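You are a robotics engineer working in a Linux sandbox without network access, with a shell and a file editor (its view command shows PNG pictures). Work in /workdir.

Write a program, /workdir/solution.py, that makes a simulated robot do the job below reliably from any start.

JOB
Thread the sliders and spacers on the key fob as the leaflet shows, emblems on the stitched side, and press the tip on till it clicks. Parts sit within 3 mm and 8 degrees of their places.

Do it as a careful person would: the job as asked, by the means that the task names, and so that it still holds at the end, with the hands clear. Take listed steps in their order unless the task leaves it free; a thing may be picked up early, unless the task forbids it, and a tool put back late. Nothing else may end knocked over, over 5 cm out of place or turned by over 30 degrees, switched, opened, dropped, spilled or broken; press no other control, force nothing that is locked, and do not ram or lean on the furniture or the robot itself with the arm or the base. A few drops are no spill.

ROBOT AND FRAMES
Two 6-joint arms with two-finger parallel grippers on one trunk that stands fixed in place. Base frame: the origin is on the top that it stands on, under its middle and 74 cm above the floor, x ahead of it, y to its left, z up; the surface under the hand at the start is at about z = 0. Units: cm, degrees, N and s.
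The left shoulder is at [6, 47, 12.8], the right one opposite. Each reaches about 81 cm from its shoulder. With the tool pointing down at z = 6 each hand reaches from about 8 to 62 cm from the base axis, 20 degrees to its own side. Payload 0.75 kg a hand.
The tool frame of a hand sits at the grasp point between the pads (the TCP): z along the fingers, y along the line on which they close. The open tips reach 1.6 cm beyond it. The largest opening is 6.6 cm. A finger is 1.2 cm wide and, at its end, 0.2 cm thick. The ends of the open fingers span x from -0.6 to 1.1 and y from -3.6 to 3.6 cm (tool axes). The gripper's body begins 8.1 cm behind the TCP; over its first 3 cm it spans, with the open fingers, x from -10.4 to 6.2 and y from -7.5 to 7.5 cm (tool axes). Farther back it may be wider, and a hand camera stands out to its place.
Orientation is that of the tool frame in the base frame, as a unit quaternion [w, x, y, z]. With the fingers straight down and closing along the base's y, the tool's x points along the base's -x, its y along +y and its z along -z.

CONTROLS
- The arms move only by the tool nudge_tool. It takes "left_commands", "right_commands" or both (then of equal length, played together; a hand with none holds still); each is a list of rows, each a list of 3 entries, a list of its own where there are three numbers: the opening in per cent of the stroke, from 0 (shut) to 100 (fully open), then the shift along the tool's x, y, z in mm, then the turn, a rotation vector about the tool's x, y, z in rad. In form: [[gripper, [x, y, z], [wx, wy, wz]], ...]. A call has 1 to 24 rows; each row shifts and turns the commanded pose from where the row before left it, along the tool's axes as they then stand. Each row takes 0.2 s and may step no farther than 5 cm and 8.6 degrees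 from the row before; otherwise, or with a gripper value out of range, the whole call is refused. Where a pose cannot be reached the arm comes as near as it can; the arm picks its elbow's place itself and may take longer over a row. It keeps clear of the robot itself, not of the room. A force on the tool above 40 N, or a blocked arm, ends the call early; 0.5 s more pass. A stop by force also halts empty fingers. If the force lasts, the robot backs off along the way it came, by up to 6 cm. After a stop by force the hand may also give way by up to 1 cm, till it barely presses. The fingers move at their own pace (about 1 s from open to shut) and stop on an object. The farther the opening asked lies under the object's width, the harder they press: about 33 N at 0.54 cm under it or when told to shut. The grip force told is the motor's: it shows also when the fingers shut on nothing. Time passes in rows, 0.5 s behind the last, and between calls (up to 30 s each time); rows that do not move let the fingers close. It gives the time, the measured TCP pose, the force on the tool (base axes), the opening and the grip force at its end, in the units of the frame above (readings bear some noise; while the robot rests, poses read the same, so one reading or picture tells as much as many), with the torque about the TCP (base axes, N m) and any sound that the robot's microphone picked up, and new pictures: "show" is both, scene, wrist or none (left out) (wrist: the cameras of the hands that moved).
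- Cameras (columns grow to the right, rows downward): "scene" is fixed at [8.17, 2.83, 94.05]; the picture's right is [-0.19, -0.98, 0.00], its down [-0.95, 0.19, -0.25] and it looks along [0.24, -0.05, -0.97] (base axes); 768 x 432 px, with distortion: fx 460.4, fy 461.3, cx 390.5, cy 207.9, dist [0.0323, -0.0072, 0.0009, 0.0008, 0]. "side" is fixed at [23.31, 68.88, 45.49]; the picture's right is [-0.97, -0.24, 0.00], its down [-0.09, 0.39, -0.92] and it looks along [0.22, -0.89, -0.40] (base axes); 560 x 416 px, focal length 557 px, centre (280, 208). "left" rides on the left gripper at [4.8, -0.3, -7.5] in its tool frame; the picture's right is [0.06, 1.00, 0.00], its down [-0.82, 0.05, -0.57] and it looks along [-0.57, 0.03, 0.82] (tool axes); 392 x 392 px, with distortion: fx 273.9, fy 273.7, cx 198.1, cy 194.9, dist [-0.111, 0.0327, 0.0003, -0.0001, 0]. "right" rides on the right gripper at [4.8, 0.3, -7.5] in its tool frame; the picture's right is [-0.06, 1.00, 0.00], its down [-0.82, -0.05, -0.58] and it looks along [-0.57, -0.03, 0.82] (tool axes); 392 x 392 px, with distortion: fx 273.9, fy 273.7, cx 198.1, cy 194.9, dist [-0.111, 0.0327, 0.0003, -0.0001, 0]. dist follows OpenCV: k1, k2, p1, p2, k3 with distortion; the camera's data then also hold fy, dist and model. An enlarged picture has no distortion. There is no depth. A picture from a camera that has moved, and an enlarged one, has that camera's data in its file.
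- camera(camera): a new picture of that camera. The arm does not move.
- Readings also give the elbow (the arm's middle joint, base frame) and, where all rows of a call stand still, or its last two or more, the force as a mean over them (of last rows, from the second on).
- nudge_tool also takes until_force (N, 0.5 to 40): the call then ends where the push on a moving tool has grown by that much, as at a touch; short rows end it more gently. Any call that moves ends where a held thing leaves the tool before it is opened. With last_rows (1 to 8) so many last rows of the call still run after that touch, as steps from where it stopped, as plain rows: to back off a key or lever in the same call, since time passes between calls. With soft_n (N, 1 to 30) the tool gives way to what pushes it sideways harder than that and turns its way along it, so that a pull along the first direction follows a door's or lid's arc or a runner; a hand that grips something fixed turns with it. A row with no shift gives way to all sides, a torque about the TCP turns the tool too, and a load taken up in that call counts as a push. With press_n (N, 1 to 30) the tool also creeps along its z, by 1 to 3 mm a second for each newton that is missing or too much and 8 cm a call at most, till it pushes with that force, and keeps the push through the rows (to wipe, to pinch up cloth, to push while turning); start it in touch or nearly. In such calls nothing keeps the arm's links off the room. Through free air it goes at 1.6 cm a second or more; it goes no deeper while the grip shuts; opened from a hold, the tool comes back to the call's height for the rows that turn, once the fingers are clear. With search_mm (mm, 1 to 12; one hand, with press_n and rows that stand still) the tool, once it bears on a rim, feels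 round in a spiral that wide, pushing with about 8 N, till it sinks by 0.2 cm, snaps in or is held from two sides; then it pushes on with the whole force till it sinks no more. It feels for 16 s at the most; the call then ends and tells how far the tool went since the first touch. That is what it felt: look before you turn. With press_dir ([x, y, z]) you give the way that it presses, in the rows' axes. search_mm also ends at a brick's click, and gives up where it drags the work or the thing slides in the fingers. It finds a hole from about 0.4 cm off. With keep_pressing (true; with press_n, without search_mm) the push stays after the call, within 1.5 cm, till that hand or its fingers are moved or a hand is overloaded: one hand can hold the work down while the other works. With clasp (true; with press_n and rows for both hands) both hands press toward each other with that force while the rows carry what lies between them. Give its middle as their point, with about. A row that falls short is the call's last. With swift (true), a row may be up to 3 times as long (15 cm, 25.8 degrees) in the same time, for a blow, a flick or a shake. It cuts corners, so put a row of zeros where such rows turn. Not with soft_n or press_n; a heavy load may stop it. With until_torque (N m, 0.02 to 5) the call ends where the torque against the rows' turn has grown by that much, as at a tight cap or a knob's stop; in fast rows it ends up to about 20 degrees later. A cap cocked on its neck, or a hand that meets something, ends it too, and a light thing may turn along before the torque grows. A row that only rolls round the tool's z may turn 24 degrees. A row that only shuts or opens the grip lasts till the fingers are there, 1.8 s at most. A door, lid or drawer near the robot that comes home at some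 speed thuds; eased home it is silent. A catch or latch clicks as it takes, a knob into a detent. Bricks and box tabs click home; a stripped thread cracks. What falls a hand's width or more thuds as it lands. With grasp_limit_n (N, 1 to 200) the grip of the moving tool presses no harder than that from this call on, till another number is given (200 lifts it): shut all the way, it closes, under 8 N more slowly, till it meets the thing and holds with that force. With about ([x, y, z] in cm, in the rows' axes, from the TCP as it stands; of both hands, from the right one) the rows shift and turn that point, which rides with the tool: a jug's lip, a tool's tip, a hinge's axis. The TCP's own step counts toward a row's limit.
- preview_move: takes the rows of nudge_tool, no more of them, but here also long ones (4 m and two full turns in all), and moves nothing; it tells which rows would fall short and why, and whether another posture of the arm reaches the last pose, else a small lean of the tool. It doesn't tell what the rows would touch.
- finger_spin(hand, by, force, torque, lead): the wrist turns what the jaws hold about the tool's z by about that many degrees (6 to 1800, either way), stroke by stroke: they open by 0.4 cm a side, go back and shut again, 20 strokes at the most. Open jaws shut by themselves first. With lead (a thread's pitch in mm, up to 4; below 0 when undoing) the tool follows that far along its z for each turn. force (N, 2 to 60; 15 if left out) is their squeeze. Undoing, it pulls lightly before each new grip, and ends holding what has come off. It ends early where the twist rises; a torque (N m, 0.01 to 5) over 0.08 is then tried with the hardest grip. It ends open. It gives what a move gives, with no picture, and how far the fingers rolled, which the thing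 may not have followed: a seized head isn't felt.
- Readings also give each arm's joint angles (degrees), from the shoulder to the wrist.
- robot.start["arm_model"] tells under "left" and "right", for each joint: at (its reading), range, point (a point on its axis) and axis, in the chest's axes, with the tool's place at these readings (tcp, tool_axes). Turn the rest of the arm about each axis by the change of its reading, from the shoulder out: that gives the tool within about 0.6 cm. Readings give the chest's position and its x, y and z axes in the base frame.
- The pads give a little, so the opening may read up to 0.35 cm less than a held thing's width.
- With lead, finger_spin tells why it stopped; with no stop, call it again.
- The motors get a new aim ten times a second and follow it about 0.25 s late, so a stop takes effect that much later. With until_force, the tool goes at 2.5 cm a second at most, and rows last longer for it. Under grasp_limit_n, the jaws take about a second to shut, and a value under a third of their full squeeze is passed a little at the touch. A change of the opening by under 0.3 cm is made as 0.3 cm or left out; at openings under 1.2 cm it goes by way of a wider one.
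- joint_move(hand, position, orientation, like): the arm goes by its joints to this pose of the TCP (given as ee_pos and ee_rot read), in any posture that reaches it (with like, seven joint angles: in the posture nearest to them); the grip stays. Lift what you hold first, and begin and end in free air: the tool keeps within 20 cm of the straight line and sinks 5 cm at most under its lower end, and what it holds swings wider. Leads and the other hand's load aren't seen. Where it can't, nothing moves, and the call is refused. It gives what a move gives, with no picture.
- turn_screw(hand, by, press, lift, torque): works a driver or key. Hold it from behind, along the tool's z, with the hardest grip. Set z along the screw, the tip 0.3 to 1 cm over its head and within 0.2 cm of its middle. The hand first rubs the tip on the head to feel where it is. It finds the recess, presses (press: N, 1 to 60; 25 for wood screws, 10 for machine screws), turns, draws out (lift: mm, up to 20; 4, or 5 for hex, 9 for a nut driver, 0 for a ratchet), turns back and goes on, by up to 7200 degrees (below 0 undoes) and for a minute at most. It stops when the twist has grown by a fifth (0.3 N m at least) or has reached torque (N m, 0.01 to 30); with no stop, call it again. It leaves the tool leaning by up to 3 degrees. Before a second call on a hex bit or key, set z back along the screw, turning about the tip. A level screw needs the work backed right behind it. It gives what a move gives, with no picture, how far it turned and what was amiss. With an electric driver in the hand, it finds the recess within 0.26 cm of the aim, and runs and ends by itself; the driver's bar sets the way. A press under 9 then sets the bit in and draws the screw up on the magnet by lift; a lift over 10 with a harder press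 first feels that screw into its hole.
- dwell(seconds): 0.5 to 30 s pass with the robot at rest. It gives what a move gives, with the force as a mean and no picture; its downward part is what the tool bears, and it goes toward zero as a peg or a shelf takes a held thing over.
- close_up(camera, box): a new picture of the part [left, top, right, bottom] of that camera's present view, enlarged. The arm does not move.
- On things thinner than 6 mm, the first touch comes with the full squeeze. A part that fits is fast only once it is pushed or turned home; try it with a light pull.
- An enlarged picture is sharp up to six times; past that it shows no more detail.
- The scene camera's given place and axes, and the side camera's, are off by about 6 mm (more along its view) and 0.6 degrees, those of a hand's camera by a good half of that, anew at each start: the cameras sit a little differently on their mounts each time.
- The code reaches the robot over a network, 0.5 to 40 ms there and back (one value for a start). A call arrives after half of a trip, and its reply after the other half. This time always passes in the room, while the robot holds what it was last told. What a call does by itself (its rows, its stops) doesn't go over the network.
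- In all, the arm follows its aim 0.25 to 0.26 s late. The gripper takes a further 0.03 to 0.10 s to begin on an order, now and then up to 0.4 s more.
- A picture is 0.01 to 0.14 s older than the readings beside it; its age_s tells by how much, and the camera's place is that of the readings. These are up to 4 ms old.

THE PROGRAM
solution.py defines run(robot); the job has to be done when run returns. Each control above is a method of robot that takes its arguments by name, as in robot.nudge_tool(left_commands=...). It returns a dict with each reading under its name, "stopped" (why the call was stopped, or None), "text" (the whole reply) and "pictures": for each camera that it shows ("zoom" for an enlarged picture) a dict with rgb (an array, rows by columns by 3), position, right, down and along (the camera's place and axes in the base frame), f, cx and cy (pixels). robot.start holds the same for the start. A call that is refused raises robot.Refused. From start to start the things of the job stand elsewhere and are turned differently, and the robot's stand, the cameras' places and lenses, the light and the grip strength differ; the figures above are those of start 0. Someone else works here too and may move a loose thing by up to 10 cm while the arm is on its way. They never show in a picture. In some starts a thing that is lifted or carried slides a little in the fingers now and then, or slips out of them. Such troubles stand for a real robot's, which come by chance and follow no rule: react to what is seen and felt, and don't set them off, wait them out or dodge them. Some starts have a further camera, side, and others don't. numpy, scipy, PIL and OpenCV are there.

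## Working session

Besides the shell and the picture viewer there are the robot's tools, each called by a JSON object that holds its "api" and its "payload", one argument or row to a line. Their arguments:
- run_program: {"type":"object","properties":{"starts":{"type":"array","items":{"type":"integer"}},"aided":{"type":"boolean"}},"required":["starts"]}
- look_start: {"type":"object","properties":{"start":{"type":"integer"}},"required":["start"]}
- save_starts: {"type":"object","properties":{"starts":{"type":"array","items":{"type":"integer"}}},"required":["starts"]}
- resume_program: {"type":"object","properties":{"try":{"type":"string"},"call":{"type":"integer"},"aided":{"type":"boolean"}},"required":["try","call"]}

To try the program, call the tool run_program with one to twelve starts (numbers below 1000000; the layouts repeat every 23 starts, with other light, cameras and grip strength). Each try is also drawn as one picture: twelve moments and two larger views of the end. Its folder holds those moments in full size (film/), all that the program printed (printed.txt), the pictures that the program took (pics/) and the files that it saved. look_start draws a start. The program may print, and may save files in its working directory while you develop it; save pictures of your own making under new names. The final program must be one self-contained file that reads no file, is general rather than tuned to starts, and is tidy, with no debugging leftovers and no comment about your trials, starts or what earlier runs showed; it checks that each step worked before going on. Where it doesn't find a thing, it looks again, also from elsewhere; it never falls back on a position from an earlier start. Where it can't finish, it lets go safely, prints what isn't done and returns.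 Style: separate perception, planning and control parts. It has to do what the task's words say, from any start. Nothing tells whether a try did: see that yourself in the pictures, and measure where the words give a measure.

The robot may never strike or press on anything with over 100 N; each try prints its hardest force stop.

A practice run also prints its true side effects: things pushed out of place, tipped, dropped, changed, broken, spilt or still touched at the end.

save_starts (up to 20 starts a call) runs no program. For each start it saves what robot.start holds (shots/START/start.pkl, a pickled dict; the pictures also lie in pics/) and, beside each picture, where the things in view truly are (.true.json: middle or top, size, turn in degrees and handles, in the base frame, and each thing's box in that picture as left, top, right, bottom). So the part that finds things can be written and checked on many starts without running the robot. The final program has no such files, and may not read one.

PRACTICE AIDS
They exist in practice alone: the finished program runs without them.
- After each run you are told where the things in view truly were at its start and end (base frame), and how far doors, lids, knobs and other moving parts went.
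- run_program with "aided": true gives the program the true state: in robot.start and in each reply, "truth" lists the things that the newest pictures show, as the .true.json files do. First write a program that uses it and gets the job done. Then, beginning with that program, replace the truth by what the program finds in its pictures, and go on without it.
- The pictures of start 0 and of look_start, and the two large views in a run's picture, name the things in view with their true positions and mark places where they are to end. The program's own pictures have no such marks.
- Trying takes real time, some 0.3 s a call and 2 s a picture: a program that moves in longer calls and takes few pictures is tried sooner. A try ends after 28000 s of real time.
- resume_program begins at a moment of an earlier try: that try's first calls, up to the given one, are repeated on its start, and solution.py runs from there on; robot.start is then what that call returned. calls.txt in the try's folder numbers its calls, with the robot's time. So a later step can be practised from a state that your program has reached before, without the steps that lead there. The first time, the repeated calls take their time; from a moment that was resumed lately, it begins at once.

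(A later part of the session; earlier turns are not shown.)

```bash
cd /workdir && cat src/20_view* src/21_survey*
```

```text
# ======================================================================== perception

class View:
    """A picture without distortion, and the camera that took it."""

    def __init__(self, rgb, pose, focal, centre):
        self.rgb, self.pose, self.focal, self.centre = rgb, pose, focal, np.asarray(centre, float)

    @classmethod
    def of(cls, picture):
        axes = np.array([picture["right"], picture["down"], picture["along"]]).T
        pose = frame(Rotation.from_matrix(axes).as_matrix(), picture["position"])
        return cls(picture["rgb"], pose, picture["f"], (picture["cx"] - 0.5, picture["cy"] - 0.5))

    @property
    def eye(self):
        return self.pose[:3, 3]

    @property
    def size(self):
        return np.array(self.rgb.shape[1::-1])

    @cached_property
    def tone(self):
        return cv2.GaussianBlur(np.sqrt(self.rgb.astype(np.float32) / 255), (0, 0), 0.7)

    @cached_property
    def grain(self):
        """The usual change of tone over two pixels where there is no edge."""
        change = np.linalg.norm(self.tone[::4, 2::4] - self.tone[::4, :-2:4], axis=2)
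        return max(float(np.median(change[change > 0])), 0.003)

    def depth(self, points):
        return (points - self.eye) @ self.pose[:3, 2]

    def scale(self, point):
        """Pixels to the cm at this point."""
        return self.focal / self.depth(point)

    def project(self, points):
        local = (points - self.eye) @ self.pose[:3, :3]
        return local[..., :2] / np.maximum(local[..., 2:], 1e-3) * self.focal + self.centre

    def rays(self, pixels):
        flat = (np.asarray(pixels, float) - self.centre) / self.focal
        return flat @ self.pose[:3, :2].T + self.pose[:3, 2]

    def at_height(self, pixels, height):
        rays = self.rays(pixels)
        return self.eye + rays * (height - self.eye[2]) / rays[..., 2:]

    def shows(self, pixels, margin=0):
        return np.all((pixels >= margin) & (pixels <= self.size - 1 - margin), axis=-1)

    def around(self, point, radius, scale):
        """The surroundings of a point as a view of their own, with so many pixels to the cm."""
        zoom = scale / self.scale(point)
        half = int(radius * scale)
        corner = self.project(point) - half / zoom
        source = max(int(2 * half / zoom), 1)
        patch = cv2.warpAffine(self.rgb, np.c_[np.eye(2), -corner], (source, source),
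                               borderMode=cv2.BORDER_REPLICATE)
        zoom = 2 * half / source
        rgb = cv2.resize(patch, (2 * half, 2 * half), interpolation=cv2.INTER_AREA)
        return View(rgb, self.pose, self.focal * zoom, (self.centre - corner + 0.5) * zoom - 0.5)

    def sample(self, image, pixels):
        pixels = np.asarray(pixels, np.float32)
        return cv2.remap(image, pixels, None, cv2.INTER_LINEAR, borderMode=cv2.BORDER_REPLICATE)


@dataclass
class Outline:
    """The points of a model's edges that a view shows."""
    pixels: np.ndarray
    normals: np.ndarray
    weights: np.ndarray
    lengths: np.ndarray
    slopes: np.ndarray


def outline(view, edges, pose, covers=(), margin=2):
    """Projects the edges. The slopes tell how a twist of the pose moves each across itself."""
    turn = pose[:3, :3]
    points = transform(pose, edges.points)
    faces = edges.faces @ turn.T
    sight = unit(points - view.eye)
    facing = -np.einsum("nkc,nc->nk", faces, sight)
    rim = facing.min(axis=1) < 0
    across = np.cross(edges.tangents @ turn.T, sight)
    spread = np.linalg.norm(across, axis=1)
    outward = unit(faces.sum(axis=1))
    across = unit(across) * np.where((across * outward).sum(axis=1) < 0, -1, 1)[:, None]
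    points = points + edges.bevels[:, None] * np.where(rim[:, None], across, outward)
    pixels = view.project(points)
    shown = (facing.max(axis=1) > 0.12) & view.shows(pixels, margin)
    for cover in (*covers, *(solid.at(pose) for solid in edges.inside)):
        shown[shown] = ~cover.hides(points[shown], view.eye)
    points, across = points[shown], across[shown]
    normals = across @ view.pose[:3, :2]
    gain = view.scale(points) / np.linalg.norm(normals, axis=1)
    blur = np.where(rim, 0, edges.bevels * view.scale(pose[:3, 3]))
    breadth = np.where(rim, 1, np.clip(facing.min(axis=1) / 0.5, 0.4, 1))
    breadth *= np.where(np.ptp(facing, axis=1) < 1e-6, breadth, 1)
    weights = edges.weights * spread * breadth / (1 + (blur / 2.2) ** 2)
    slopes = np.c_[across, np.cross(points - pose[:3, 3], across)] * gain[:, None]
    return Outline(pixels[shown], unit(normals), weights[shown], weights[shown] * edges.step, slopes)


def edge_profiles(view, line, steps):
    """How fast the tone changes across the outline, at these distances from it."""
    wider = np.r_[steps[0] - 1, steps[0] - 0.5, steps, steps[-1] + 0.5, steps[-1] + 1]
    spots = line.pixels[:, None] + wider[None, :, None] * line.normals[:, None]
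    sideways = 1.5 * line.normals[:, None, ::-1] * (1, -1)
    tones = sum(view.sample(view.tone, spots + k * sideways) for k in (-1, 0, 1)) / 3
    return np.linalg.norm(tones[:, 4:] - tones[:, :-4], axis=2)


def find_edges(view, line, reach):
    """For each point of an outline, how far off the best edge lies and how sure it is."""
    steps = np.arange(-np.ceil(reach) - 0.5, np.ceil(reach) + 0.6, 0.5)
    change = edge_profiles(view, line, steps)
    inner = change[:, 1:-1]
    peaks = (inner >= change[:, :-2]) & (inner >= change[:, 2:])
    merit = peaks * inner / (inner + 0.08) * np.exp(-(steps[1:-1] / reach) ** 2)
    best = merit.argmax(axis=1) + 1
    before, peak, after = (change[np.arange(len(best)), best + k] for k in (-1, 0, 1))
    offsets = steps[best] + 0.25 * (before - after) / np.minimum(before - 2 * peak + after, -1e-6)
    sureness = peak ** 2 / (peak ** 2 + (2 * view.grain + 0.008) ** 2) * (merit.max(axis=1) > 0)
    return offsets, sureness


@dataclass
class Fit:
    """A fitted pose, the length of the model's edges in view, the share of them that is matched,
    and the inverse covariance that they give to a twist of the pose."""
    pose: np.ndarray
    length: float = 0.0
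    share: float = 0.0
    information: np.ndarray = 0.0

    @property
    def support(self):
        return self.length * (self.share - 0.4)

    @property
    def noise(self):
        return np.linalg.inv(self.information + np.diag(np.repeat([1.0, 0.3], 3) ** -2))


def fit(view, edges, pose, doubt, reach, covers=(), prior=None):
    """Draws a model onto the edges of the picture that lie within so many cm of it.

    The doubt holds the standard deviations or the covariance of the prior pose, as a twist.
    """
    prior = pose if prior is None else prior
    stiffness = np.linalg.inv(doubt if np.ndim(doubt) == 2 else covariance(doubt))
    widest = max(reach * view.scale(pose[:3, 3]), 2.0)
    for reach in np.r_[np.geomspace(widest, 1.5, 6), 1.5]:
        line = outline(view, edges, pose, covers)
        if len(line.pixels) < 8:
            return Fit(pose)
        offsets, sureness = find_edges(view, line, reach)
        pull = stiffness @ twist_between(pose, prior)
        twist = np.zeros(6)
        for width in (1.0, 0.5, 0.3):
            errors = (offsets - line.slopes @ twist) / (width * reach)
            weighted = line.slopes.T * line.weights * sureness / (1 + errors ** 2) / (0.5 * reach) ** 2
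            twist = np.linalg.solve(weighted @ line.slopes + stiffness, weighted @ offsets + pull)
        pose = nudged(pose, twist)
    return judge(view, edges, pose, covers)


def best_fit(view, edges, poses, doubt, reach, covers=(), prior=None):
    """The best of the fits that begin at these poses."""
    fits = [fit(view, edges, pose, doubt, reach, covers, prior) for pose in poses]
    return max(fits, key=lambda found: found.support)


def jogged(pose, *ways):
    """The pose shifted by all combinations of minus one, zero or one times these vectors."""
    return [pose @ shift(*np.dot(signs, ways))
            for signs in itertools.product((0, -1, 1), repeat=len(ways))]


def judge(view, edges, pose, covers=()):
    """How well a model at this pose agrees with the picture."""
    line = outline(view, edges, pose, covers)
    if len(line.pixels) < 8:
        return Fit(pose)
    slack = 1.3 + 0.02 * view.scale(pose[:3, 3])
    offsets, sureness = find_edges(view, line, 1.5 * slack)
    matched = sureness * np.exp(-(offsets / slack) ** 4)
    information = (line.slopes.T * line.lengths * matched) @ line.slopes / (0.7 * slack) ** 2
    return Fit(pose, line.lengths.sum(), np.average(matched, weights=line.lengths), information)


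def sharp_edges(view):
    """Thin lines, from 0 to 1, where the tone changes abruptly, and the angle across them."""
    slopes = np.array([cv2.Sobel(view.tone, -1, *order) / 4 for order in ((1, 0), (0, 1))])
    xx, yy, xy = ((slopes[i] * slopes[j]).sum(axis=2) for i, j in ((0, 0), (1, 1), (0, 1)))
    strength = np.sqrt(xx + yy)
    angle = np.arctan2(2 * xy, xx - yy) / 2
    across = np.dstack([np.cos(angle), np.sin(angle)])
    grid = np.dstack(np.meshgrid(*map(np.arange, view.size)))
    beside = [view.sample(strength, grid + k * across) for k in (-3, -1, 1, 3)]
    rise = np.maximum(strength - np.minimum(beside[0], beside[3]), 0)
    return (strength >= np.maximum(beside[1], beside[2])) * rise ** 2 / (rise ** 2 + 0.04 ** 2), angle


class Matcher:
    """Slides outlines over the surroundings of a point to find where they lie on edges."""
    DIRECTIONS = 12

    def __init__(self, view, point, size, reach, scale=18):
        self.view = view.around(point, size + reach + 4 / scale, scale)
        self.reach = int(reach * scale)
        edges, angles = sharp_edges(self.view)
        maps = [2.7 * cv2.GaussianBlur(edges * np.cos(angles - np.float32(angle)) ** 12, (0, 0), 1.1)
                for angle in np.arange(self.DIRECTIONS) * np.pi / self.DIRECTIONS]
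        self.windows = sliding_window_view(np.array(maps), (2 * self.reach + 1,) * 2, axis=(1, 2))

    def slide(self, edges, pose, covers=()):
        """The support of the best place for the model at its height, and its pose there."""
        line = outline(self.view, edges, pose, covers, margin=self.reach + 1)
        directions = np.arctan2(line.normals[:, 1], line.normals[:, 0]) / np.pi * self.DIRECTIONS
        columns, rows = np.round(line.pixels).astype(int).T - self.reach
        windows = self.windows[np.round(directions).astype(int) % self.DIRECTIONS, rows, columns]
        support = np.tensordot(np.float32(line.lengths), windows, 1) - 0.15 * line.lengths.sum()
        best = np.unravel_index(support.argmax(), support.shape)
        pixel = self.view.project(pose[:3, 3]) + np.array(best[::-1]) - self.reach
        return support[best], frame(pose[:3, :3], self.view.at_height(pixel, pose[2, 3]))


FLAT_DOUBT = [1, 1, 0.03, 0.01, 0.01, 0.3]


def work_area(board):
    return transform(board, raised(rectangle(44, 70) + (2, 0), 0))


def upright(place, yaw):
    return frame(rotation(Z * yaw), place)


def laid_flat(pose, height):
    return upright((*pose[:2, 3], height), heading(pose[:3, 0]))


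def find_large(view, shape, guess, size, reach):
    """Finds a large upright thing that stands within so many cm of a guess."""
    pose = guess
    for scale, reach, turns in ((1, reach, np.arange(-30, 31, 3)), (3, 4, np.arange(-3, 4))):
        matcher = Matcher(view, pose[:3, 3], size, reach, scale)
        tries = [matcher.slide(shape.coarse, pose @ spin(Z, turn * DEG)) for turn in turns]
        pose = max(tries, key=lambda found: found[0])[1]
    return best_fit(view, shape.fine, jogged(pose, 0.6 * X, 0.6 * Y), [2, 2, 1.5, 0.01, 0.01, 0.1], 0.8)


def refit_board(view, board):
    return best_fit(view, BOARD.fine, jogged(board, 0.3 * X, 0.3 * Y, 1.0 * Z),
                    [1, 1, 1, 0.007, 0.007, 0.05], 0.25)


def levelled(view, board):
    """The view and the board moved together so that the board lies flat on the table."""
    flat = laid_flat(board, BOARD_TOP / 2)
    return View(view.rgb, flat @ inverse(board) @ view.pose, view.focal, view.centre), flat


def tile_boxes(view, area, zoom):
    """Boxes of the view that together cover an area, each to be enlarged by the zoom."""
    mask = np.zeros(view.rgb.shape[:2], np.uint8)
    cv2.fillConvexPoly(mask, np.int32(view.project(area)), 1)
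    size = np.int32(view.size / zoom)
    boxes = []
    while mask.any():
        top = min(np.flatnonzero(mask.any(axis=1))[0] - 2, view.size[1] - size[1]).clip(0)
        used = np.flatnonzero(mask[top:top + size[1]].any(axis=0))
        for left in range(used[0] - 2, used[-1] + 1, size[0] - 4):
            left = np.clip(left, 0, view.size[0] - size[0])
            boxes.append([int(side) for side in (left, top, left + size[0], top + size[1])])
        mask[:top + size[1] - 2 * (top + size[1] < view.size[1])] = 0
    return boxes


def stitched(overview, tiles):
    """One sharp view from the enlarged parts of an overview."""
    zoom = tiles[0].focal / overview.focal
    corners = np.vstack([overview.project(tile.eye + tile.rays([(0, 0), tile.size]))
                         for tile in tiles])
    low, high = corners.min(axis=0), corners.max(axis=0)
    rgb = np.zeros((*np.int32((high - low) * zoom)[::-1], 3), np.uint8)
    whole = View(rgb, overview.pose, tiles[0].focal, (overview.centre - low) * zoom)
    for piece in (overview, *tiles):
        ratio = whole.focal / piece.focal
        warp = np.c_[np.eye(2) * ratio, whole.centre - ratio * piece.centre]
        cv2.warpAffine(piece.rgb, warp, rgb.shape[1::-1], rgb, cv2.INTER_CUBIC, cv2.BORDER_TRANSPARENT)
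    return whole
```

```bash
cd /workdir && cat src/22_parts* src/23_tracking*
```

```text
LEAST_MERIT = 1.5


def silhouette(view, points, margin=0.0):
    """A mask of what a body with these corners covers in the view, grown by so many cm."""
    mask = np.zeros(view.rgb.shape[:2], np.uint8)
    hull = cv2.convexHull(np.int32(np.clip(view.project(points), -1e4, 1e4)))
    cv2.fillConvexPoly(mask, hull, 1)
    width = int(2 * abs(margin) * view.scale(points.mean(axis=0)))
    if width:
        cv2.polylines(mask, [hull], True, int(margin > 0), width)
    return mask > 0


def board_colour(view, bench):
    """The colour in which this camera shows the grey of the board."""
    grid = np.array(list(itertools.product(np.linspace(-0.45, 0.45, 30), repeat=2)))
    pixels = view.project(transform(bench.board, raised(grid * BOARD_SIZE[:2], BOARD_TOP / 2)))
    pixels = np.int32(pixels[view.shows(pixels)])
    colours = view.rgb[pixels[:, 1], pixels[:, 0]] + 1.0
    if len(colours) < 20:
        return np.ones(3)
    colours = colours[colours.sum(axis=1) >= np.median(colours.sum(axis=1))]
    return np.median(colours / colours.mean(axis=1, keepdims=True), axis=0)


def body_colour(view, solid, covers, grey):
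    """Hue and saturation of the most colourful part of a body, which glare has spared."""
    centre = solid.corners.mean(axis=0)
    near = view.around(centre, 2.0, 28)
    rows, columns = np.nonzero(silhouette(near, solid.corners, -0.06))
    spots = near.eye + near.rays(np.c_[columns, rows]) * (near.depth(centre) - 0.5)
    shown = np.ones(len(spots), bool)
    for cover in covers:
        shown &= ~cover.hides(spots, near.eye)
    if shown.sum() < 10:
        return 0.0, 0.0
    colours = near.rgb[rows[shown], columns[shown]].astype(np.float32)
    burnt = np.clip((colours.min(axis=1, keepdims=True) - 215) / 25, 0, 1)
    colours = colours / (grey + burnt * (1 - grey))
    vividness = np.ptp(colours, axis=1) / (colours.max(axis=1) + 60)
    colour = colours[vividness >= np.quantile(vividness, 0.9)].mean(axis=0)
    hue, saturation, _ = cv2.cvtColor(np.float32([[colour / 255]]), cv2.COLOR_RGB2HSV)[0, 0]
    return float(hue), float(saturation)


def colour_misfit(kind, colour):
    """From 0, for the colour of this kind, to 1."""
    hue, saturation = colour
    if kind.hue is None:
        return np.clip((saturation - 0.13) / 0.3, 0, 1)
    off = abs((hue - kind.hue + 180) % 360 - 180)
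    return np.clip(max((off - 14 - 2 / (saturation + 0.05)) / 20, (0.3 - saturation) / 0.45), 0, 1)


def standing_turns(shape):
    """For each face that a shape may stand on, the turns that look different."""
    half, full = np.arange(0, 180, 10) * DEG, np.arange(0, 360, 10) * DEG
    rests = [(np.eye(3), full if shape is TIP else half),
             (rotation(X * 90 * DEG), full if shape is TIP else half),
             (rotation(Y * 90 * DEG), half)]
    if shape is TIP:
        rests.append((rotation(Y * -90 * DEG), half))
    return [[rotation(Z * yaw) @ rest for yaw in yaws] for rest, yaws in rests]


def leaning_turns(shape, rim):
    """For each axis that may lie along the board's edge, the turns of a shape that leans on it."""
    quarters = range(0, 360 if shape is TIP else 180, 90)
    return [[rim[:3, :3] @ rotation(Y * (quarter + tilt) * DEG) @ rotation(Z * yaw * DEG)
             for tilt in range(15, 90, 12)]
            for quarter in quarters for yaw in (0, 90)]


def resting_poses(view, bench, shape, pixel, slack):
    """Groups of the poses in which a shape that is seen about this pixel may be at rest."""
    spot = view.at_height(pixel, 0.7)
    beyond = bench.beyond_board(spot)
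    groups = []
    if bench.beyond_board(view.at_height(pixel, BOARD_TOP + 0.6)) < slack + 0.7:
        groups += [(turns, BOARD_TOP) for turns in standing_turns(shape)]
    if beyond > -slack:
        groups += [(turns, 0.0) for turns in standing_turns(shape)]
    if -slack < beyond < slack + 1.5:
        groups += [(turns, 0.0) for turns in leaning_turns(shape, bench.nearest_rim(spot))]
    return [[frame(turn, view.at_height(pixel, floor - (shape.corners @ turn[2]).min()))
             for turn in turns] for turns, floor in groups]


def leans(pose):
    return np.abs(pose[2, :3]).max() < np.cos(11 * DEG)


def lies_low(shape, pose):
    """Whether a part stands on the table, not on the board."""
    return transform(pose, shape.corners)[:, 2].min() < BOARD_TOP / 2


def unrest(bench, shape, pose):
    """By how many cm a pose is at odds with what should hold the part up."""
    if not lies_low(shape, pose):
        return max(bench.beyond_board(pose[:3, 3]), 0) + 0.6 * leans(pose)
    clearance = bench.board_solid.distance(transform(pose, shape.coarse.points)).min()
    return abs(clearance) + 0.25 if leans(pose) else max(-clearance, 0)


def with_board(covers, bench, shape, pose):
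    return [*covers, bench.board_solid] if lies_low(shape, pose) else covers


class Patch:
    """The surroundings of a spot in a view, with the edges there that are still unexplained."""
    SCALE = 28

    def __init__(self, view, bench, spot, radius, covers):
        self.view = view.around(spot, radius, self.SCALE)
        self.edges, _ = sharp_edges(self.view)
        self.edges[self.trace(BOARD.coarse, bench.board, (), 0.08)] *= 0.5
        for cover in covers:
            self.edges[silhouette(self.view, cover.corners, 0.06)] = 0

    def trace(self, edges, pose, covers, width):
        """A mask of what lies within so many cm of a model's visible edges."""
        line = outline(self.view, edges, pose, covers, margin=-50)
        along = line.normals[:, ::-1] * (1, -1) * edges.step * self.SCALE / 2
        strokes = np.int32(np.stack([line.pixels - along, line.pixels + along], axis=1) * 16)
        mask = np.zeros(self.edges.shape, np.uint8)
        cv2.polylines(mask, list(strokes), False, 1, round(2 * width * self.SCALE) - 1, shift=4)
        return mask > 0

    def merit(self, shape, pose, covers):
        """The length of the edges that a model explains, less a share of those that it lacks."""
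        explained = self.edges[self.trace(shape.fine, pose, covers, 0.08)].sum() / self.SCALE
        found = judge(self.view, shape.fine, pose, covers)
        return explained - 1.0 * found.length * (1 - found.share)


def emblem_share(view, kind, pose, covers):
    """How much of the emblem's outline is matched, or None if its face is not in sight."""
    found = judge(view, kind.emblem.fine, pose, covers)
    facing = unit(view.eye - pose[:3, 3]) @ pose[:3, 2]
    whole = kind.emblem.fine.weights.sum() * kind.emblem.fine.step
    return found.share if facing > 0.25 and found.length > 0.3 * whole else None


def emblem_evidence(view, kind, pose, covers):
    """Positive where the view speaks for the emblem being toward z, negative for the other side.

    On white, glare may wash the emblem out, so less of it has to show.
    """
    if kind.figure is not None:
        for sign, side in ((1, pose), (-1, pose @ spin(X, np.pi))):
            share = emblem_share(view, kind, side, covers)
            if share is not None:
                return sign * (share - (0.25 if kind.hue is None else 0.4))
    return 0.0


@dataclass
class Sighting:
    """A reading of something seen as a part of some kind."""
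    part: Part
    merit: float
    share: float

    @property
    def credence(self):
        """The merit in a close view, where nearly all edges of a real part are matched."""
        return self.merit + 20 * (self.share - (0.6 if self.part.kind is SILVER else 0.8))


def rate(patch, bench, kind, found, covers, colour, slack):
    """Rates a fitted pose as one of this kind, with the emblem on the side that suits best."""
    covers = with_board(covers, bench, kind.shape, found.pose)
    part = Part(kind, found.pose)
    if kind.figure is not None:
        for pose in (found.pose, found.pose @ spin(X, np.pi)):
            if (emblem_share(patch.view, kind, pose, covers) or 0) > 0.7:
                part = Part(kind, pose, evidence=0.3)
    merit = patch.merit(kind.model if part.evidence else kind.shape, part.pose, covers)
    merit -= 1.0 * (abs(part.pose[2, 2]) < 0.9) * (1 + (not lies_low(kind.shape, part.pose)))
    merit -= 8 * max(unrest(bench, kind.shape, part.pose) - slack, 0)
    return Sighting(part, merit - 8 * colour_misfit(kind, colour), found.share)


def agrees(kind, pose, expected):
    distance, angle = gap(kind.alike(pose, expected), expected)
    return distance < 1.5 and angle < 20 * DEG


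def silhouette_gap(view, solid, point):
    """About how many cm beside the line of sight to a point a body lies."""
    hull = cv2.convexHull(np.float32(view.project(solid.corners)))
    return -cv2.pointPolygonTest(hull, tuple(view.project(point)), True) / view.scale(point)


def sight(view, bench, spot, reach, kinds, covers, doubt, grey, expected=None):
    """For each kind, the best reading of what is seen within so many cm of a spot."""
    covers = [cover for cover in covers if silhouette_gap(view, cover, spot) < reach + 2]
    matcher = Matcher(view, spot, 2.0, reach)
    patch = Patch(view, bench, spot, reach + 2.0, covers)
    slack = 0.15 + doubt[2]
    readings = {kind: [] for kind in kinds}
    for shape in dict.fromkeys(kind.shape for kind in kinds):
        groups = resting_poses(view, bench, shape, view.project(spot), reach)
        for poses in groups + ([] if expected is None else [[expected]]):
            hiding = with_board(covers, bench, shape, poses[0])
            tries = sorted((matcher.slide(shape.coarse, pose, hiding) for pose in poses),
                           key=lambda found: -found[0])
            for _, pose in tries[:2]:
                if unrest(bench, shape, pose) > slack + 0.4:
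                    continue
                spread = np.maximum(doubt, [0, 0, 0.1, 0.1, 0.1, 0]) if leans(pose) else doubt
                found = fit(patch.view, shape.fine, pose, spread, 0.15, hiding)
                colour = body_colour(patch.view, shape.solid.at(found.pose), hiding, grey)
                for kind in readings:
                    if kind.shape is shape and colour_misfit(kind, colour) < 1:
                        readings[kind].append(rate(patch, bench, kind, found, covers, colour, slack))

    def appeal(seen):
        usual = expected is not None and agrees(seen.part.kind, seen.part.pose, expected)
        return seen.merit + 1.5 * usual

    return {kind: max(found, key=appeal) for kind, found in readings.items() if found}


def cornerness(view, mask, scale):
    """High where, within the mask, edges run in more than one direction."""
    slopes = np.array([cv2.Sobel(view.tone, -1, *order) / 8 for order in ((1, 0), (0, 1))])
    strength = (slopes ** 2).sum(axis=(0, 3))
    weight = mask * strength / (strength + 0.03 ** 2) ** 2
    xx, yy, xy = (cv2.GaussianBlur(weight * (slopes[i] * slopes[j]).sum(axis=2), (0, 0), 0.8 * scale)
                  for i, j in ((0, 0), (1, 1), (0, 1)))
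    return (xx + yy - np.sqrt((xx - yy) ** 2 + 4 * xy ** 2)) / 2


def find_parts(view, bench, area, kinds, covers, doubt, grey):
    """Sights parts of these kinds, each at most once, in an area and away from the covers."""
    scale = 10
    centre = area.mean(axis=0)
    small = view.around(centre, np.linalg.norm(area - centre, axis=1).max(), scale)
    shown = view.at_height(rectangle(*view.size - 8) + view.size / 2, centre[2])
    mask = silhouette(small, area) & silhouette(small, shown)
    for cover in covers:
        mask &= ~silhouette(small, cover.corners, 0.4)
    covers, spots = list(covers), []
    for _ in range(len(kinds) + 10):
        corners = cornerness(small, mask, scale)
        peak = np.unravel_index(corners.argmax(), corners.shape)
        if corners[peak] < 0.02:
            break
        spot = small.at_height(peak[::-1], 1.5)
        readings = sight(view, bench, spot, 1.7, LEAFLET_ORDER, covers, doubt, grey)
        best = max(readings.values(), key=lambda seen: seen.merit, default=None)
        if best and best.merit > LEAST_MERIT:
            spots.append(readings)
            covers.append(best.part.solid)
            mask &= ~silhouette(small, covers[-1].corners, 0.4)
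        else:
            mask &= ~silhouette(small, box_corners(0.9, spot))
    merits = [[readings[kind].merit if kind in readings else 0.0 for readings in spots]
              + [LEAST_MERIT] * len(kinds) for kind in kinds]
    return [spots[column][kinds[row]]
            for row, column in zip(*linear_sum_assignment(merits, maximize=True))
            if column < len(spots)]


def strap_guesses(view, bench):
    """Where the fob may lie, by the largest streaks of brown, as poses of the strap's middle."""
    small = view.around(bench.board[:3, 3], 42, 8)
    colours = np.float32(small.rgb / board_colour(view, bench) / 255)
    hue, saturation, _ = cv2.split(cv2.cvtColor(colours, cv2.COLOR_RGB2HSV))
    mask = (np.abs((hue - 12 + 180) % 360 - 180) < 45) & (saturation > 0.12)
    mask &= ~silhouette(small, LEAFLET.solid.at(bench.leaflet).corners, 1.0)
    mask &= silhouette(small, bench.board_solid.corners, 6.0)
    mask = cv2.morphologyEx(np.uint8(mask), cv2.MORPH_CLOSE, np.ones((3, 3), np.uint8))
    _, labels, stats, _ = cv2.connectedComponentsWithStats(mask)
    guesses = []
    for label in 1 + np.argsort(-stats[1:, cv2.CC_STAT_AREA])[:2]:
        spots = small.at_height(np.argwhere(labels == label)[:, ::-1], STRAP_HEIGHT)
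        centre = spots.mean(axis=0)
        yaw = heading(np.linalg.svd(spots - centre, full_matrices=False)[2][0])
        guesses += [upright(centre, yaw), upright(centre, yaw + np.pi)]
    return guesses


def find_fob(view, bench):
    """Finds the fob, with what has been threaded on it, lying on the board."""
    shape = bench.load.fob
    middle = shift(STRAP_LENGTH / 2)
    searches = [(guess, 6, 4) for guess in strap_guesses(view, bench)]
    if bench.fob is not None:
        searches.append((laid_flat(bench.fob @ middle, STRAP_HEIGHT), 45, 11))
    fits = [Fit(None)]
    for guess, turn, reach in searches:
        matcher = Matcher(view, guess[:3, 3], 13, reach, 8)
        tries = [matcher.slide(shape.coarse, guess @ spin(Z, angle * DEG) @ inverse(middle))
                 for angle in np.arange(-turn, turn + 1, 1.5)]
        pose = max(tries, key=lambda found: found[0])[1]
        fits.append(best_fit(view, shape.fine, jogged(pose, 0.3 * X, 0.25 * Y),
                             [1, 1, 0.03, 0.005, 0.005, 0.1], 0.2))
    return max(fits, key=lambda found: found.support)


RESTING = np.array([0, 0, 0.03, 0.005, 0.005, 0])
LEANING = np.array([0, 0, 0.15, 0.1, 0.1, 0])
GRID = 0.05


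def promising(view, shape, poses, covers, reach, count):
    """The few among many poses at which most of a shape's edges have an edge within reach."""
    def promise(pose):
        line = outline(view, shape.coarse, pose, covers)
        if not len(line.pixels):
            return 0.0
        width = max(reach * view.scale(pose[:3, 3]), 2.0)
        offsets, sureness = find_edges(view, line, width)
        return line.lengths @ (sureness * np.exp(-(1.5 * offsets / width) ** 2) - 0.15)

    return sorted(poses, key=promise)[-count:]


def find_fingers(view, opening):
    """Where the fingers are against their nominal place, in a view given in the tool frame."""
    shape = finger_shape(opening)
    across, along = np.linspace(-1.2, 1.2, 13), np.linspace(-1.05, 1.05, 7)
    poses = [shift(*place) for place in itertools.product(across, across, along)]
    return best_fit(view, shape.fine, promising(view, shape, poses, (), 0.18, 6),
                    np.repeat([0.6, 0.005], 3), 0.18)


def find_bench(view, bench, covers):
    """Fits all that lies on the bench as one, in the fob's frame, in a view whose pose is unsure.

    The last fits begin along those twists that the best one so far leaves most in doubt.
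    """
    shape, middle = bench.shape(), shift(FOB_LENGTH / 2)
    matcher = Matcher(view, (bench.fob @ middle)[:3, 3], 16, 4.5, 8)
    tries = [matcher.slide(shape.coarse, bench.fob @ middle @ shift(z=rise) @ spin(Z, turn * DEG)
                           @ inverse(middle), covers)
             for turn in range(-8, 9, 2) for rise in (-2, -1, 0, 1, 2)]
    poses = [pose for _, pose in sorted(tries, key=lambda found: -found[0])[:4]]
    doubt, random = np.repeat([2, 0.1], 3), np.random.default_rng(0)
    first = best_fit(view, shape.coarse, poses, doubt, 0.9, covers)
    best = best_fit(view, shape.fine, jogged(first.pose, 0.3 * X, 0.3 * Y), doubt, 0.3, covers)
    for width, reach in ((12, 0.6), (12, 0.3), (6, 0.3)):
        twists = random.multivariate_normal(np.zeros(6), width ** 2 * best.noise, 16)
        poses = [nudged(best.pose, twist) for twist in twists]
        best = max(best, best_fit(view, shape.fine, poses, doubt, reach, covers),
                   key=lambda found: found.support)
    return best


@dataclass
class Belief:
    """A pose, and the covariance of the twist by which it may be off."""
    pose: np.ndarray
    spread: np.ndarray

    @property
    def place(self):
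        return self.pose[:3, 3]

    def loosened(self, doubt, pivot):
        return Belief(self.pose, self.spread + covariance(doubt, pivot, self.place))

    def surprise(self, found):
        twist = twist_between(self.pose, found.pose)
        return twist @ np.linalg.solve(self.spread + found.noise, twist)

    def updated(self, found):
        gain = self.spread @ np.linalg.inv(self.spread + found.noise)
        return Belief(nudged(self.pose, gain @ twist_between(self.pose, found.pose)),
                      self.spread - gain @ self.spread)


def track(view, shape, belief, covers):
    """Fits a shape about where it is believed to be, and then about the best place so far."""
    doubt = np.sqrt(np.trace(belief.spread[:3, :3]) / 3)
    count = int(np.clip(1000 * doubt, 100, 400))
    twists = np.random.default_rng(0).multivariate_normal(np.zeros(6), belief.spread, count)
    centre, best = belief.pose, fit(view, shape.fine, belief.pose, belief.spread / 9, 0.08, covers)
    for width in (1.15, 0.6):
        reach = np.clip(0.55 * width * doubt, 0.14, 0.4)
        poses = [nudged(centre, width * twist) for twist in twists]
        fits = [fit(view, shape.fine, pose, belief.spread / 3, reach, covers, belief.pose)
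                for pose in promising(view, shape, poses, covers, reach, 5)]
        best = max([best, *fits], key=lambda found: found.support - belief.surprise(found) / 6)
        centre = best.pose
    return fit(view, shape.fine, best.pose, belief.spread / 9, 0.06, covers, belief.pose)


def supports(view, shape, pose, covers, offsets):
    """How well a shape agrees with the picture at each of these offsets along x."""
    return np.array([judge(view, shape.fine, pose @ shift(x), covers).support for x in offsets])


def read_parts(view, kinds, pose, covers, reach):
    """Reads how many of these parts are on the strap, and where.

    For each place, the best chain of parts beyond it is kept and grown by the next part. A part
    gains by its own edges, and loses by those of the bare strap in its place.
    """
    places = np.arange(-1.3 - reach, STRAP_LENGTH + 0.3 + reach, GRID)
    bare = np.cumsum(supports(view, STRETCH, pose, covers, places) * (places > 0.6)) * GRID / 0.5
    gains = {kind: supports(view, kind.threaded, pose, covers, places + kind.length / 2) - 1.0
             for kind in set(kinds)}
    chains = [(0.0, ())] * len(places)
    best = chains[0]
    for kind in kinds:
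        span = round(kind.length / GRID)
        chains = [(total + gains[kind][i] + bare[i] - bare[i + span], (*starts, places[i]))
                  for i, (total, starts) in enumerate(chains[span:])]
        chains = list(itertools.accumulate(chains[::-1], max))[::-1]
        best = max(best, chains[0])
    return Load(tuple(kinds[:len(best[1])]), best[1])


def read_load(view, kinds, pose, covers, reach):
    """Reads the fob's load, and amends its pose, which may be off along the strap by the reach."""
    load = read_parts(view, kinds, pose, covers, reach)
    covers = [*covers, *(part.solid.at(pose) for part in load.parts)]
    offsets = np.arange(-reach, reach, GRID)
    offset = offsets[supports(view, ENDS, pose, covers, offsets).argmax()]
    return Load(load.kinds, tuple(start - offset for start in load.starts)), pose @ shift(offset)


def seated(bench, shape, pose):
    """The nearest pose in which a shape stands flat on the board or the table, unless it leans."""
    if leans(pose):
        return pose
    up = max([*pose[:3, :3].T, *-pose[:3, :3].T], key=lambda axis: axis[2])
    turn = swing(up, Z) @ pose[:3, :3]
    height = -(shape.corners @ turn[2]).min()
    on_board = pose[2, 3] - height - BOARD_TOP / 2 > bench.beyond_board(pose[:3, 3])
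    return frame(turn, (*pose[:2, 3], height + BOARD_TOP * on_board))
```

```bash
cd /workdir && cat src/50_control* src/55_threading*
```

```text
# ======================================================================== control

ROUGH, FINE = np.eye(3) / 0.4, np.eye(3) / 0.13


class Drive:
    """Plays rows on one arm or both, passes the readings on to both, and counts the clicks."""

    def __init__(self, robot):
        self.robot, self.clicks = robot, 0
        self.arms = {name: Arm(self, name) for name in (LEFT, RIGHT)}

    def send(self, aims):
        """Plays the aims, which are given by arm."""
        rows = {name: [row for aim in aims[name] for row in self.arms[name].rows(aim)]
                for name in aims}
        count = max(map(len, rows.values()))
        for name in rows:
            rows[name] += self.arms[name].rows(self.arms[name].aim) * (count - len(rows[name]))
        for first in range(0, count, 24):
            stop = self.call({f"{name}_commands": rows[name][first:first + 24] for name in rows})
            if stop:
                for name in rows:
                    self.arms[name].forget_aim()
                raise Trouble(f"a move ended early ({stop})")

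    def call(self, commands):
        """Plays the rows of one call, and tells what stopped them, if anything did."""
        try:
            reply = self.robot.nudge_tool(**commands)
        except self.robot.Refused as refusal:
            return str(refusal)
        self.clicks += "snap" in reply["text"] or "click" in reply["text"]
        for arm in self.arms.values():
            arm.note(reply)
        return reply["stopped"]


class Arm:
    """Brings the readings of one arm to given poses, in spite of sag and friction.

    Friction keeps a joint from following a share of what it is asked, up to its trail. Its sag
    changes slowly, and is learnt from where it comes to rest. Its stiffness is in N cm/rad.
    """
    STICK = np.array([0.75, 0.97, 0.85, 0.77, 0.75, 0.55])
    TRAIL = np.array([0.16, 0.68, 0.45, 0.19, 0.24, 0.21]) * DEG
    STIFFNESS = np.array([4300, 26500, 22700, 7800, 3700, 1040])

    def __init__(self, drive, name):
        self.drive, self.name = drive, name
        self.linkage = Linkage(drive.robot.start, name)
        self.note(drive.robot.start)
        self.aim, self.sag, self.grip = self.reading, np.zeros(6), 100.0

    def note(self, reply):
        turn = Rotation.from_quat(np.roll(reply[f"{self.name}_ee_rot"], -1)).as_matrix()
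        self.reading = frame(turn, reply[f"{self.name}_ee_pos"])
        self.opening = reply[f"{self.name}_opening"]
        self.force = np.array(reply[f"{self.name}_force"])

    def forget_aim(self):
        self.aim = self.linkage.pose(self.joints - self.sag)

    @property
    def joints(self):
        return self.linkage.joints(self.reading)

    @property
    def pad_slopes(self):
        """How the pad moves with each joint."""
        to_pad = lever(self.reading[:3, 3], transform(self.reading, PAD))
        return (to_pad @ self.linkage.jacobian(self.joints))[:3]

    def rest(self, joints, aim):
        """Where joints come to rest that are drawn toward these aims."""
        goal = aim + self.sag
        return goal - np.clip(self.STICK * (goal - joints), -self.TRAIL, self.TRAIL)

    def rows(self, aim):
        """The rows that lead on to an aim, which is then taken as commanded."""
        start, twist = self.aim, twist_between(self.aim, aim)
        count = int(max(np.divide(gap(start, aim), (4.8, 8.2 * DEG)))) + 1
        rows = []
        for share in np.arange(1, count + 1) / count:
            following = nudged(start, share * twist)
            step = inverse(self.aim) @ following
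            rows.append([self.grip, (10 * step[:3, 3]).tolist(), rotation_vector(step[:3, :3]).tolist()])
            self.aim = following
        return rows

    def send(self, aims):
        self.drive.send({self.name: aims})

    def play(self, aims):
        """Plays the aims in free air, and learns the sag from the outcome."""
        start = expected = self.joints
        for aim in self.linkage.joints(np.array(aims)):
            expected = self.rest(expected, aim)
        self.send(aims)
        self.sag += np.clip(np.abs(expected - start) / DEG, 0.2, 0.8) * (self.joints - expected)

    def follow(self, readings):
        """Goes through these readings, with each joint aimed ahead by its trail."""
        path = self.linkage.joints(np.array(readings))
        steps = np.diff(path, axis=0, prepend=[self.joints])
        leads = np.clip(steps * self.STICK / (1 - self.STICK), -self.TRAIL, self.TRAIL)
        self.play([self.linkage.pose(joints) for joints in path + leads - self.sag])

    def miss(self, target):
        return transform(target, PAD) - transform(self.reading, PAD)

    def trim(self, target, weights):
        """Shifts the aim so as to bring the pad to its target. Turns are too coarse for that."""
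        joints, aim = self.joints, self.linkage.joints(self.aim)
        to_joints = np.linalg.pinv(self.linkage.jacobian(joints), 1e-4)[:, :3]
        to_pad, way = self.pad_slopes, self.miss(target)

        def misses(step):
            moved = to_pad @ (self.rest(joints, aim + to_joints @ step) - joints)
            return np.r_[weights @ (moved - way), 0.03 * np.linalg.norm(weights, 2) * step]

        self.play([shift(*least_squares(misses, way, diff_step=0.05).x) @ self.aim])

    def advance(self, way):
        """Shifts the aim slowly. While the joints keep their sense, the pad goes just as far."""
        shares = np.linspace(0, 1, int(np.linalg.norm(way) / 0.25) + 2)[1:]
        self.send([shift(*share * way) @ self.aim for share in shares])

    def relax(self):
        """Aims at where the arm is, which would else creep on toward its old aim."""
        self.send([self.linkage.pose(self.joints - self.sag)])

    def pushing(self, aim, force):
        """What to aim for instead so that the pad, where it is, exerts this force."""
        return self.linkage.pose(self.linkage.joints(aim) + force @ self.pad_slopes / self.STIFFNESS)

        self.grip = float(np.clip(100 * opening / STROKE, 0, 100))
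        self.send([self.aim] * 2)


class Hand:
    """An arm with its camera, which moves and looks in the frame of the bench."""

    def __init__(self, robot, arm):
        self.robot, self.arm, self.name = robot, arm, arm.name
        self.calibration = Calibration(arm.linkage, arm.reading)
        self.lens = View.of(robot.start["pictures"][self.name])
        self.mount = inverse(arm.reading) @ self.lens.pose
        self.grey = np.ones(3)
        self.part = self.held = self.grasp = None

    @property
    def pose(self):
        return self.calibration.true_pose(self.arm.reading)

    @property
    def fingers(self):
        return finger_solids(self.pose, self.arm.opening)

    def look(self, points):
        """An enlarged view of these points."""
        whole = View(self.lens.rgb, self.pose @ self.mount, self.lens.focal, self.lens.centre)
        pixels = np.clip(whole.project(points), 0, whole.size)
        half = int(np.clip(np.ptp(pixels, axis=0).max() / 2, whole.size[0] / 12, whole.size[0] / 2))
        centre = np.clip((pixels.min(axis=0) + pixels.max(axis=0)) / 2, half, whole.size - half)
        box = [int(side) for side in (*centre - half, *centre + half)]
        view = View.of(self.robot.close_up(camera=self.name, box=box)["pictures"]["zoom"])
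        self.calibration.move_on(self.arm.reading)
        return self.placed(view)

    def placed(self, view):
        return View(view.rgb, self.pose @ self.mount, view.focal, view.centre)

    def in_tool(self, view):
        return View(view.rgb, self.mount, view.focal, view.centre)

    def learn_mount(self):
        """Finds how the camera sits on the hand from where it sees the fingers."""
        self.arm.set_grip(4.1)
        view = self.look(transform(self.pose, box_corners((1.5, 3.4, 0), PAD - Z)))
        found = find_fingers(self.in_tool(view), self.arm.opening)
        if found.share > 0.75:
            self.mount = inverse(found.pose) @ self.mount

    def look_at_part(self, view):
        """Finds how the part sits between the fingers, where it may have slipped."""
        if self.holds(self.grasp.width):
            fingers = finger_solids(np.eye(4), self.arm.opening)
            for slip in (0.1, 1.0):
                held = self.held.loosened(slip * np.array([0.3, 0.1, 0.3, 0.03, 0.15, 0.03]), PAD)
                found = track(self.in_tool(view), self.part.kind.model, held, fingers)
                if found.share > 0.75 and held.surprise(found) < 16:
                    break
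            if found.share > 0.5:
                self.held = held.updated(found)
                return
        raise Trouble(f"the {self.part.kind.name} is not in the hand as it should be")

    def follow(self, poses):
        self.arm.follow([self.calibration.reading_for(pose) for pose in poses])

    def move(self, pose, step=0.8):
        """Goes straight to a pose."""
        start = self.pose
        count = int(max(np.divide(gap(start, pose), (step, 4 * DEG)))) + 1
        twist = twist_between(start, pose)
        self.follow([nudged(start, twist * (i + 1) / count) for i in range(count)])

    def settle(self, pose, weights=FINE, tries=3):
        """Shifts the hand till its pad is where this pose has it. Weights are inverse tolerances."""
        target = self.calibration.reading_for(pose)
        for _ in range(tries):
            if np.linalg.norm(weights @ self.arm.miss(target)) > 1:
                self.arm.trim(target, weights)

    def go(self, pose, weights=FINE):
        self.move(pose)
        self.settle(pose, weights)

    def close(self, width):
        """Shuts the fingers, and tells whether they hold something this wide."""
        self.arm.set_grip(0)
        return self.holds(width)

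    def holds(self, width):
        return width - 0.45 < self.arm.opening < width + 0.2

    def release(self, opening):
        self.arm.set_grip(opening)
        self.part = None
        self.move(shift(z=HOVER) @ self.pose)


class Overhead:
    """The scene camera, whose pose is set right by the board that it first sees."""

    def __init__(self, robot):
        self.robot = robot
        self.lens = View.of(robot.start["pictures"]["scene"])
        self.pose = None

    def look(self, box):
        view = View.of(self.robot.close_up(camera="scene", box=box)["pictures"]["zoom"])
        return view if self.pose is None else View(view.rgb, self.pose, view.focal, view.centre)

    def survey(self, bench):
        """Finds the board and the leaflet, and gives a sharp view of all about the board."""
        overview = self.look([0, 0, *self.lens.size.tolist()])
        board = find_large(overview, BOARD, shift(35, 0, BOARD_TOP / 2), 36, 22)
        if board.share < 0.3:
            raise Trouble("the board is not in sight")
        lens = View(self.lens.rgb, overview.pose, self.lens.focal, self.lens.centre)
        boxes = tile_boxes(lens, work_area(board.pose), 5)
        view = stitched(overview, [self.look(box) for box in boxes])
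        if self.pose is None:
            view, bench.board = levelled(view, refit_board(view, board.pose).pose)
            self.pose = overview.pose = view.pose
        else:
            flat = laid_flat(board.pose, BOARD_TOP / 2)
            bench.board = fit(view, BOARD.fine, flat, FLAT_DOUBT, 0.8).pose
        guess = shift(bench.board[0, 3] + 20, bench.board[1, 3])
        bench.leaflet = find_large(overview, LEAFLET, guess, 30, 20).pose
        return view


class Threader:
    """Threads what the right hand holds on the fob that the left hand holds up.

    The depth of a part tells how far the strap has entered it, and is negative before that.
    """
    RUN_UP = 3.0
    ASIDE = [(0, 0.02), (0, 0.02), (0, 0.12), (0, -0.1), (0.12, 0), (-0.12, 0)]

    def __init__(self, left, right, bench):
        self.left, self.right, self.bench = left, right, bench
        self.holder = self.belief = None
        self.expect(bench.fob)

    @property
    def fob(self):
        """The belief in the fob's pose, which follows the left hand."""
        pose = self.left.pose @ inverse(self.holder) @ self.belief.pose
        return Belief(pose, self.belief.spread)

    @property
    def rise(self):
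        """The angle at which the strap rises toward its end."""
        return -np.arcsin(self.fob.pose[2, 0])

    @property
    def mouth(self):
        """The pose of the held part's mouth in the tool frame."""
        return self.right.held.pose @ shift(self.right.part.kind.length / 2)

    @property
    def offset(self):
        """The depth of the held part, and how far its mouth is beside the strap and above it."""
        return (inverse(self.fob.pose) @ self.right.pose @ self.mouth)[:3, 3]

    def tool(self, depth):
        return self.fob.pose @ shift(depth) @ inverse(self.mouth)

    def believe(self, fob):
        self.holder, self.belief = self.left.pose, fob

    def expect(self, pose):
        """Takes the fob to be at this pose, from which it may have turned between the fingers."""
        pad = transform(self.left.pose, PAD)
        self.believe(Belief(pose, covariance(np.repeat([0.1, 0.03], 3), pad, pose[:3, 3])))

    def find_fob(self, view, covers, doubt):
        """Finds the fob, which may seem to be off by so many cm, or by more if it has slipped."""
        if not self.left.holds(HEAD_WIDTH):
            raise Trouble("the fob is no longer held")
        covers = [*covers, *self.right.fingers, *self.left.fingers]
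        for doubt in (doubt, 0.6):
            fob = self.fob.loosened(doubt * np.repeat([1, 0.06], 3), self.fob.place)
            found = track(view, self.bench.load.fob, fob, covers)
            if found.share > 0.7 and fob.surprise(found) < 20:
                break
        if found.share < 0.55:
            raise Trouble("the fob is not where it was")
        self.believe(fob.updated(found))
        return covers

    def look_along(self, hand, doubt):
        """Looks at the whole fob with an empty hand or the one that holds it."""
        view = hand.look(transform(self.fob.pose, FOB_SURROUNDINGS))
        return view, self.find_fob(view, [], doubt)

    def look(self, doubt=0.06):
        """Looks at the held part and the fob together."""
        right = self.right
        view = right.look(np.vstack([transform(self.fob.pose, box_corners((8, 2, 0.8), 7.5 * X)),
                                     transform(right.pose, box_corners(1.4, PAD))]))
        right.look_at_part(view)
        self.find_fob(view, [right.part.kind.shape.solid.at(right.pose @ right.held.pose)], doubt)

    def advance(self, depth, aside=(0, 0)):
        """Moves on to a depth. Of a small miss across the strap, half is put down to chance.

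        The fingers stand out beyond a spacer, and push the other parts that much ahead of it.
        """
        way = (depth, *aside) - self.offset
        way[1:] -= np.clip(way[1:], -0.1, 0.1) / 2
        self.right.arm.advance(self.fob.pose[:3, :3] @ way)
        lead = 0.25 * (self.right.part.kind is BRASS)
        self.bench.load = self.bench.load.pushed(self.offset[0] + lead)

    def line_up(self, aside):
        """Brings the mouth up to the strap's end, and tells whether it faces that."""
        self.right.move(self.tool(-self.RUN_UP + 0.6))
        for depths in ((-1.9, -1.45), (-0.85, -0.3)):
            for depth in depths:
                self.advance(depth, aside)
            self.look()
        return np.abs(self.offset[1:] - aside).max() < 0.17

    def enter(self, aside):
        """Moves the part over the strap's end, and tells whether that went in.

        A part that has caught the tapered end may need a firmer push. The tip always does.
        """
        is_tip = self.right.part.kind is SILVER
        self.bench.put_on = len(self.bench.load.kinds) + (not is_tip)
        self.advance(0.15, aside)
        for _ in range(3):
            self.advance(0.75, np.array(aside) / 2)
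            self.look(0.1)
            depth, *across = self.offset
            if depth < 0.12 or np.abs(across).max() > 0.25:
                break
            if depth > (0.18 if is_tip else 0.45):
                return True
        return False

    def back_off(self):
        """Draws the hand back along the strap, clear of its end."""
        way = (self.RUN_UP + self.offset[0]) * self.fob.pose[:3, 0]
        self.right.move(shift(*-way) @ self.right.pose, 0.5)

    def get_on(self):
        self.look(0.35)
        for aside in self.ASIDE:
            if self.line_up(aside) and self.enter(aside):
                return
            self.back_off()
            self.look(0.15)
        raise Trouble(f"the {self.right.part.kind.name} does not go on the strap")

    def slide_on(self):
        depth = self.right.part.kind.length + BARE_END
        for _ in range(3):
            if self.offset[0] < depth - 0.1:
                self.advance(depth, self.offset[1:])

    def press_on(self, clicks):
        """Presses the tip and the fob together, harder and harder, till there is another click."""
        drive, along = self.left.arm.drive, self.fob.pose[:3, 0]
        aims = {name: arm.aim for name, arm in drive.arms.items()}

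        def press(forces):
            drive.send({name: [drive.arms[name].pushing(aims[name], sense * force * along)
                               for force in forces] for name, sense in ((LEFT, -1), (RIGHT, 1))})

        force = 0
        while force < 18 and drive.clicks == clicks:
            force += 2
            press((force - 1, force))
        press(np.linspace(force, 2, force // 2 + 1))
        if drive.clicks == clicks:
            raise Trouble("the tip does not click")

    def check(self, load):
        """Looks at the fob from above, to see that it bears this load."""
        self.bench.load, self.bench.put_on = load, len(load.kinds)
        view, covers = self.look_along(self.right, 0.2)
        self.bench.load, pose = read_load(view, load.kinds, self.fob.pose, covers, 1.0)
        self.believe(Belief(pose, self.fob.spread))
        if self.bench.load.kinds != load.kinds:
            raise Trouble(f"the {load.kinds[-1].name} is not on the strap")
        self.find_fob(view, [], 0.1)

    def thread(self):
        right, kind, clicks = self.right, self.right.part.kind, self.right.arm.drive.clicks
        try:
            self.get_on()
            if kind is SILVER:
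                self.press_on(clicks)
            else:
                self.slide_on()
        except Trouble:
            if kind is not SILVER or right.arm.drive.clicks == clicks:
                if right.holds(WIDTH):
                    self.back_off()
                raise
        load = self.bench.load.added(kind, self.offset[0])
        right.release(WIDTH + 1.0)
        self.check(load)
```

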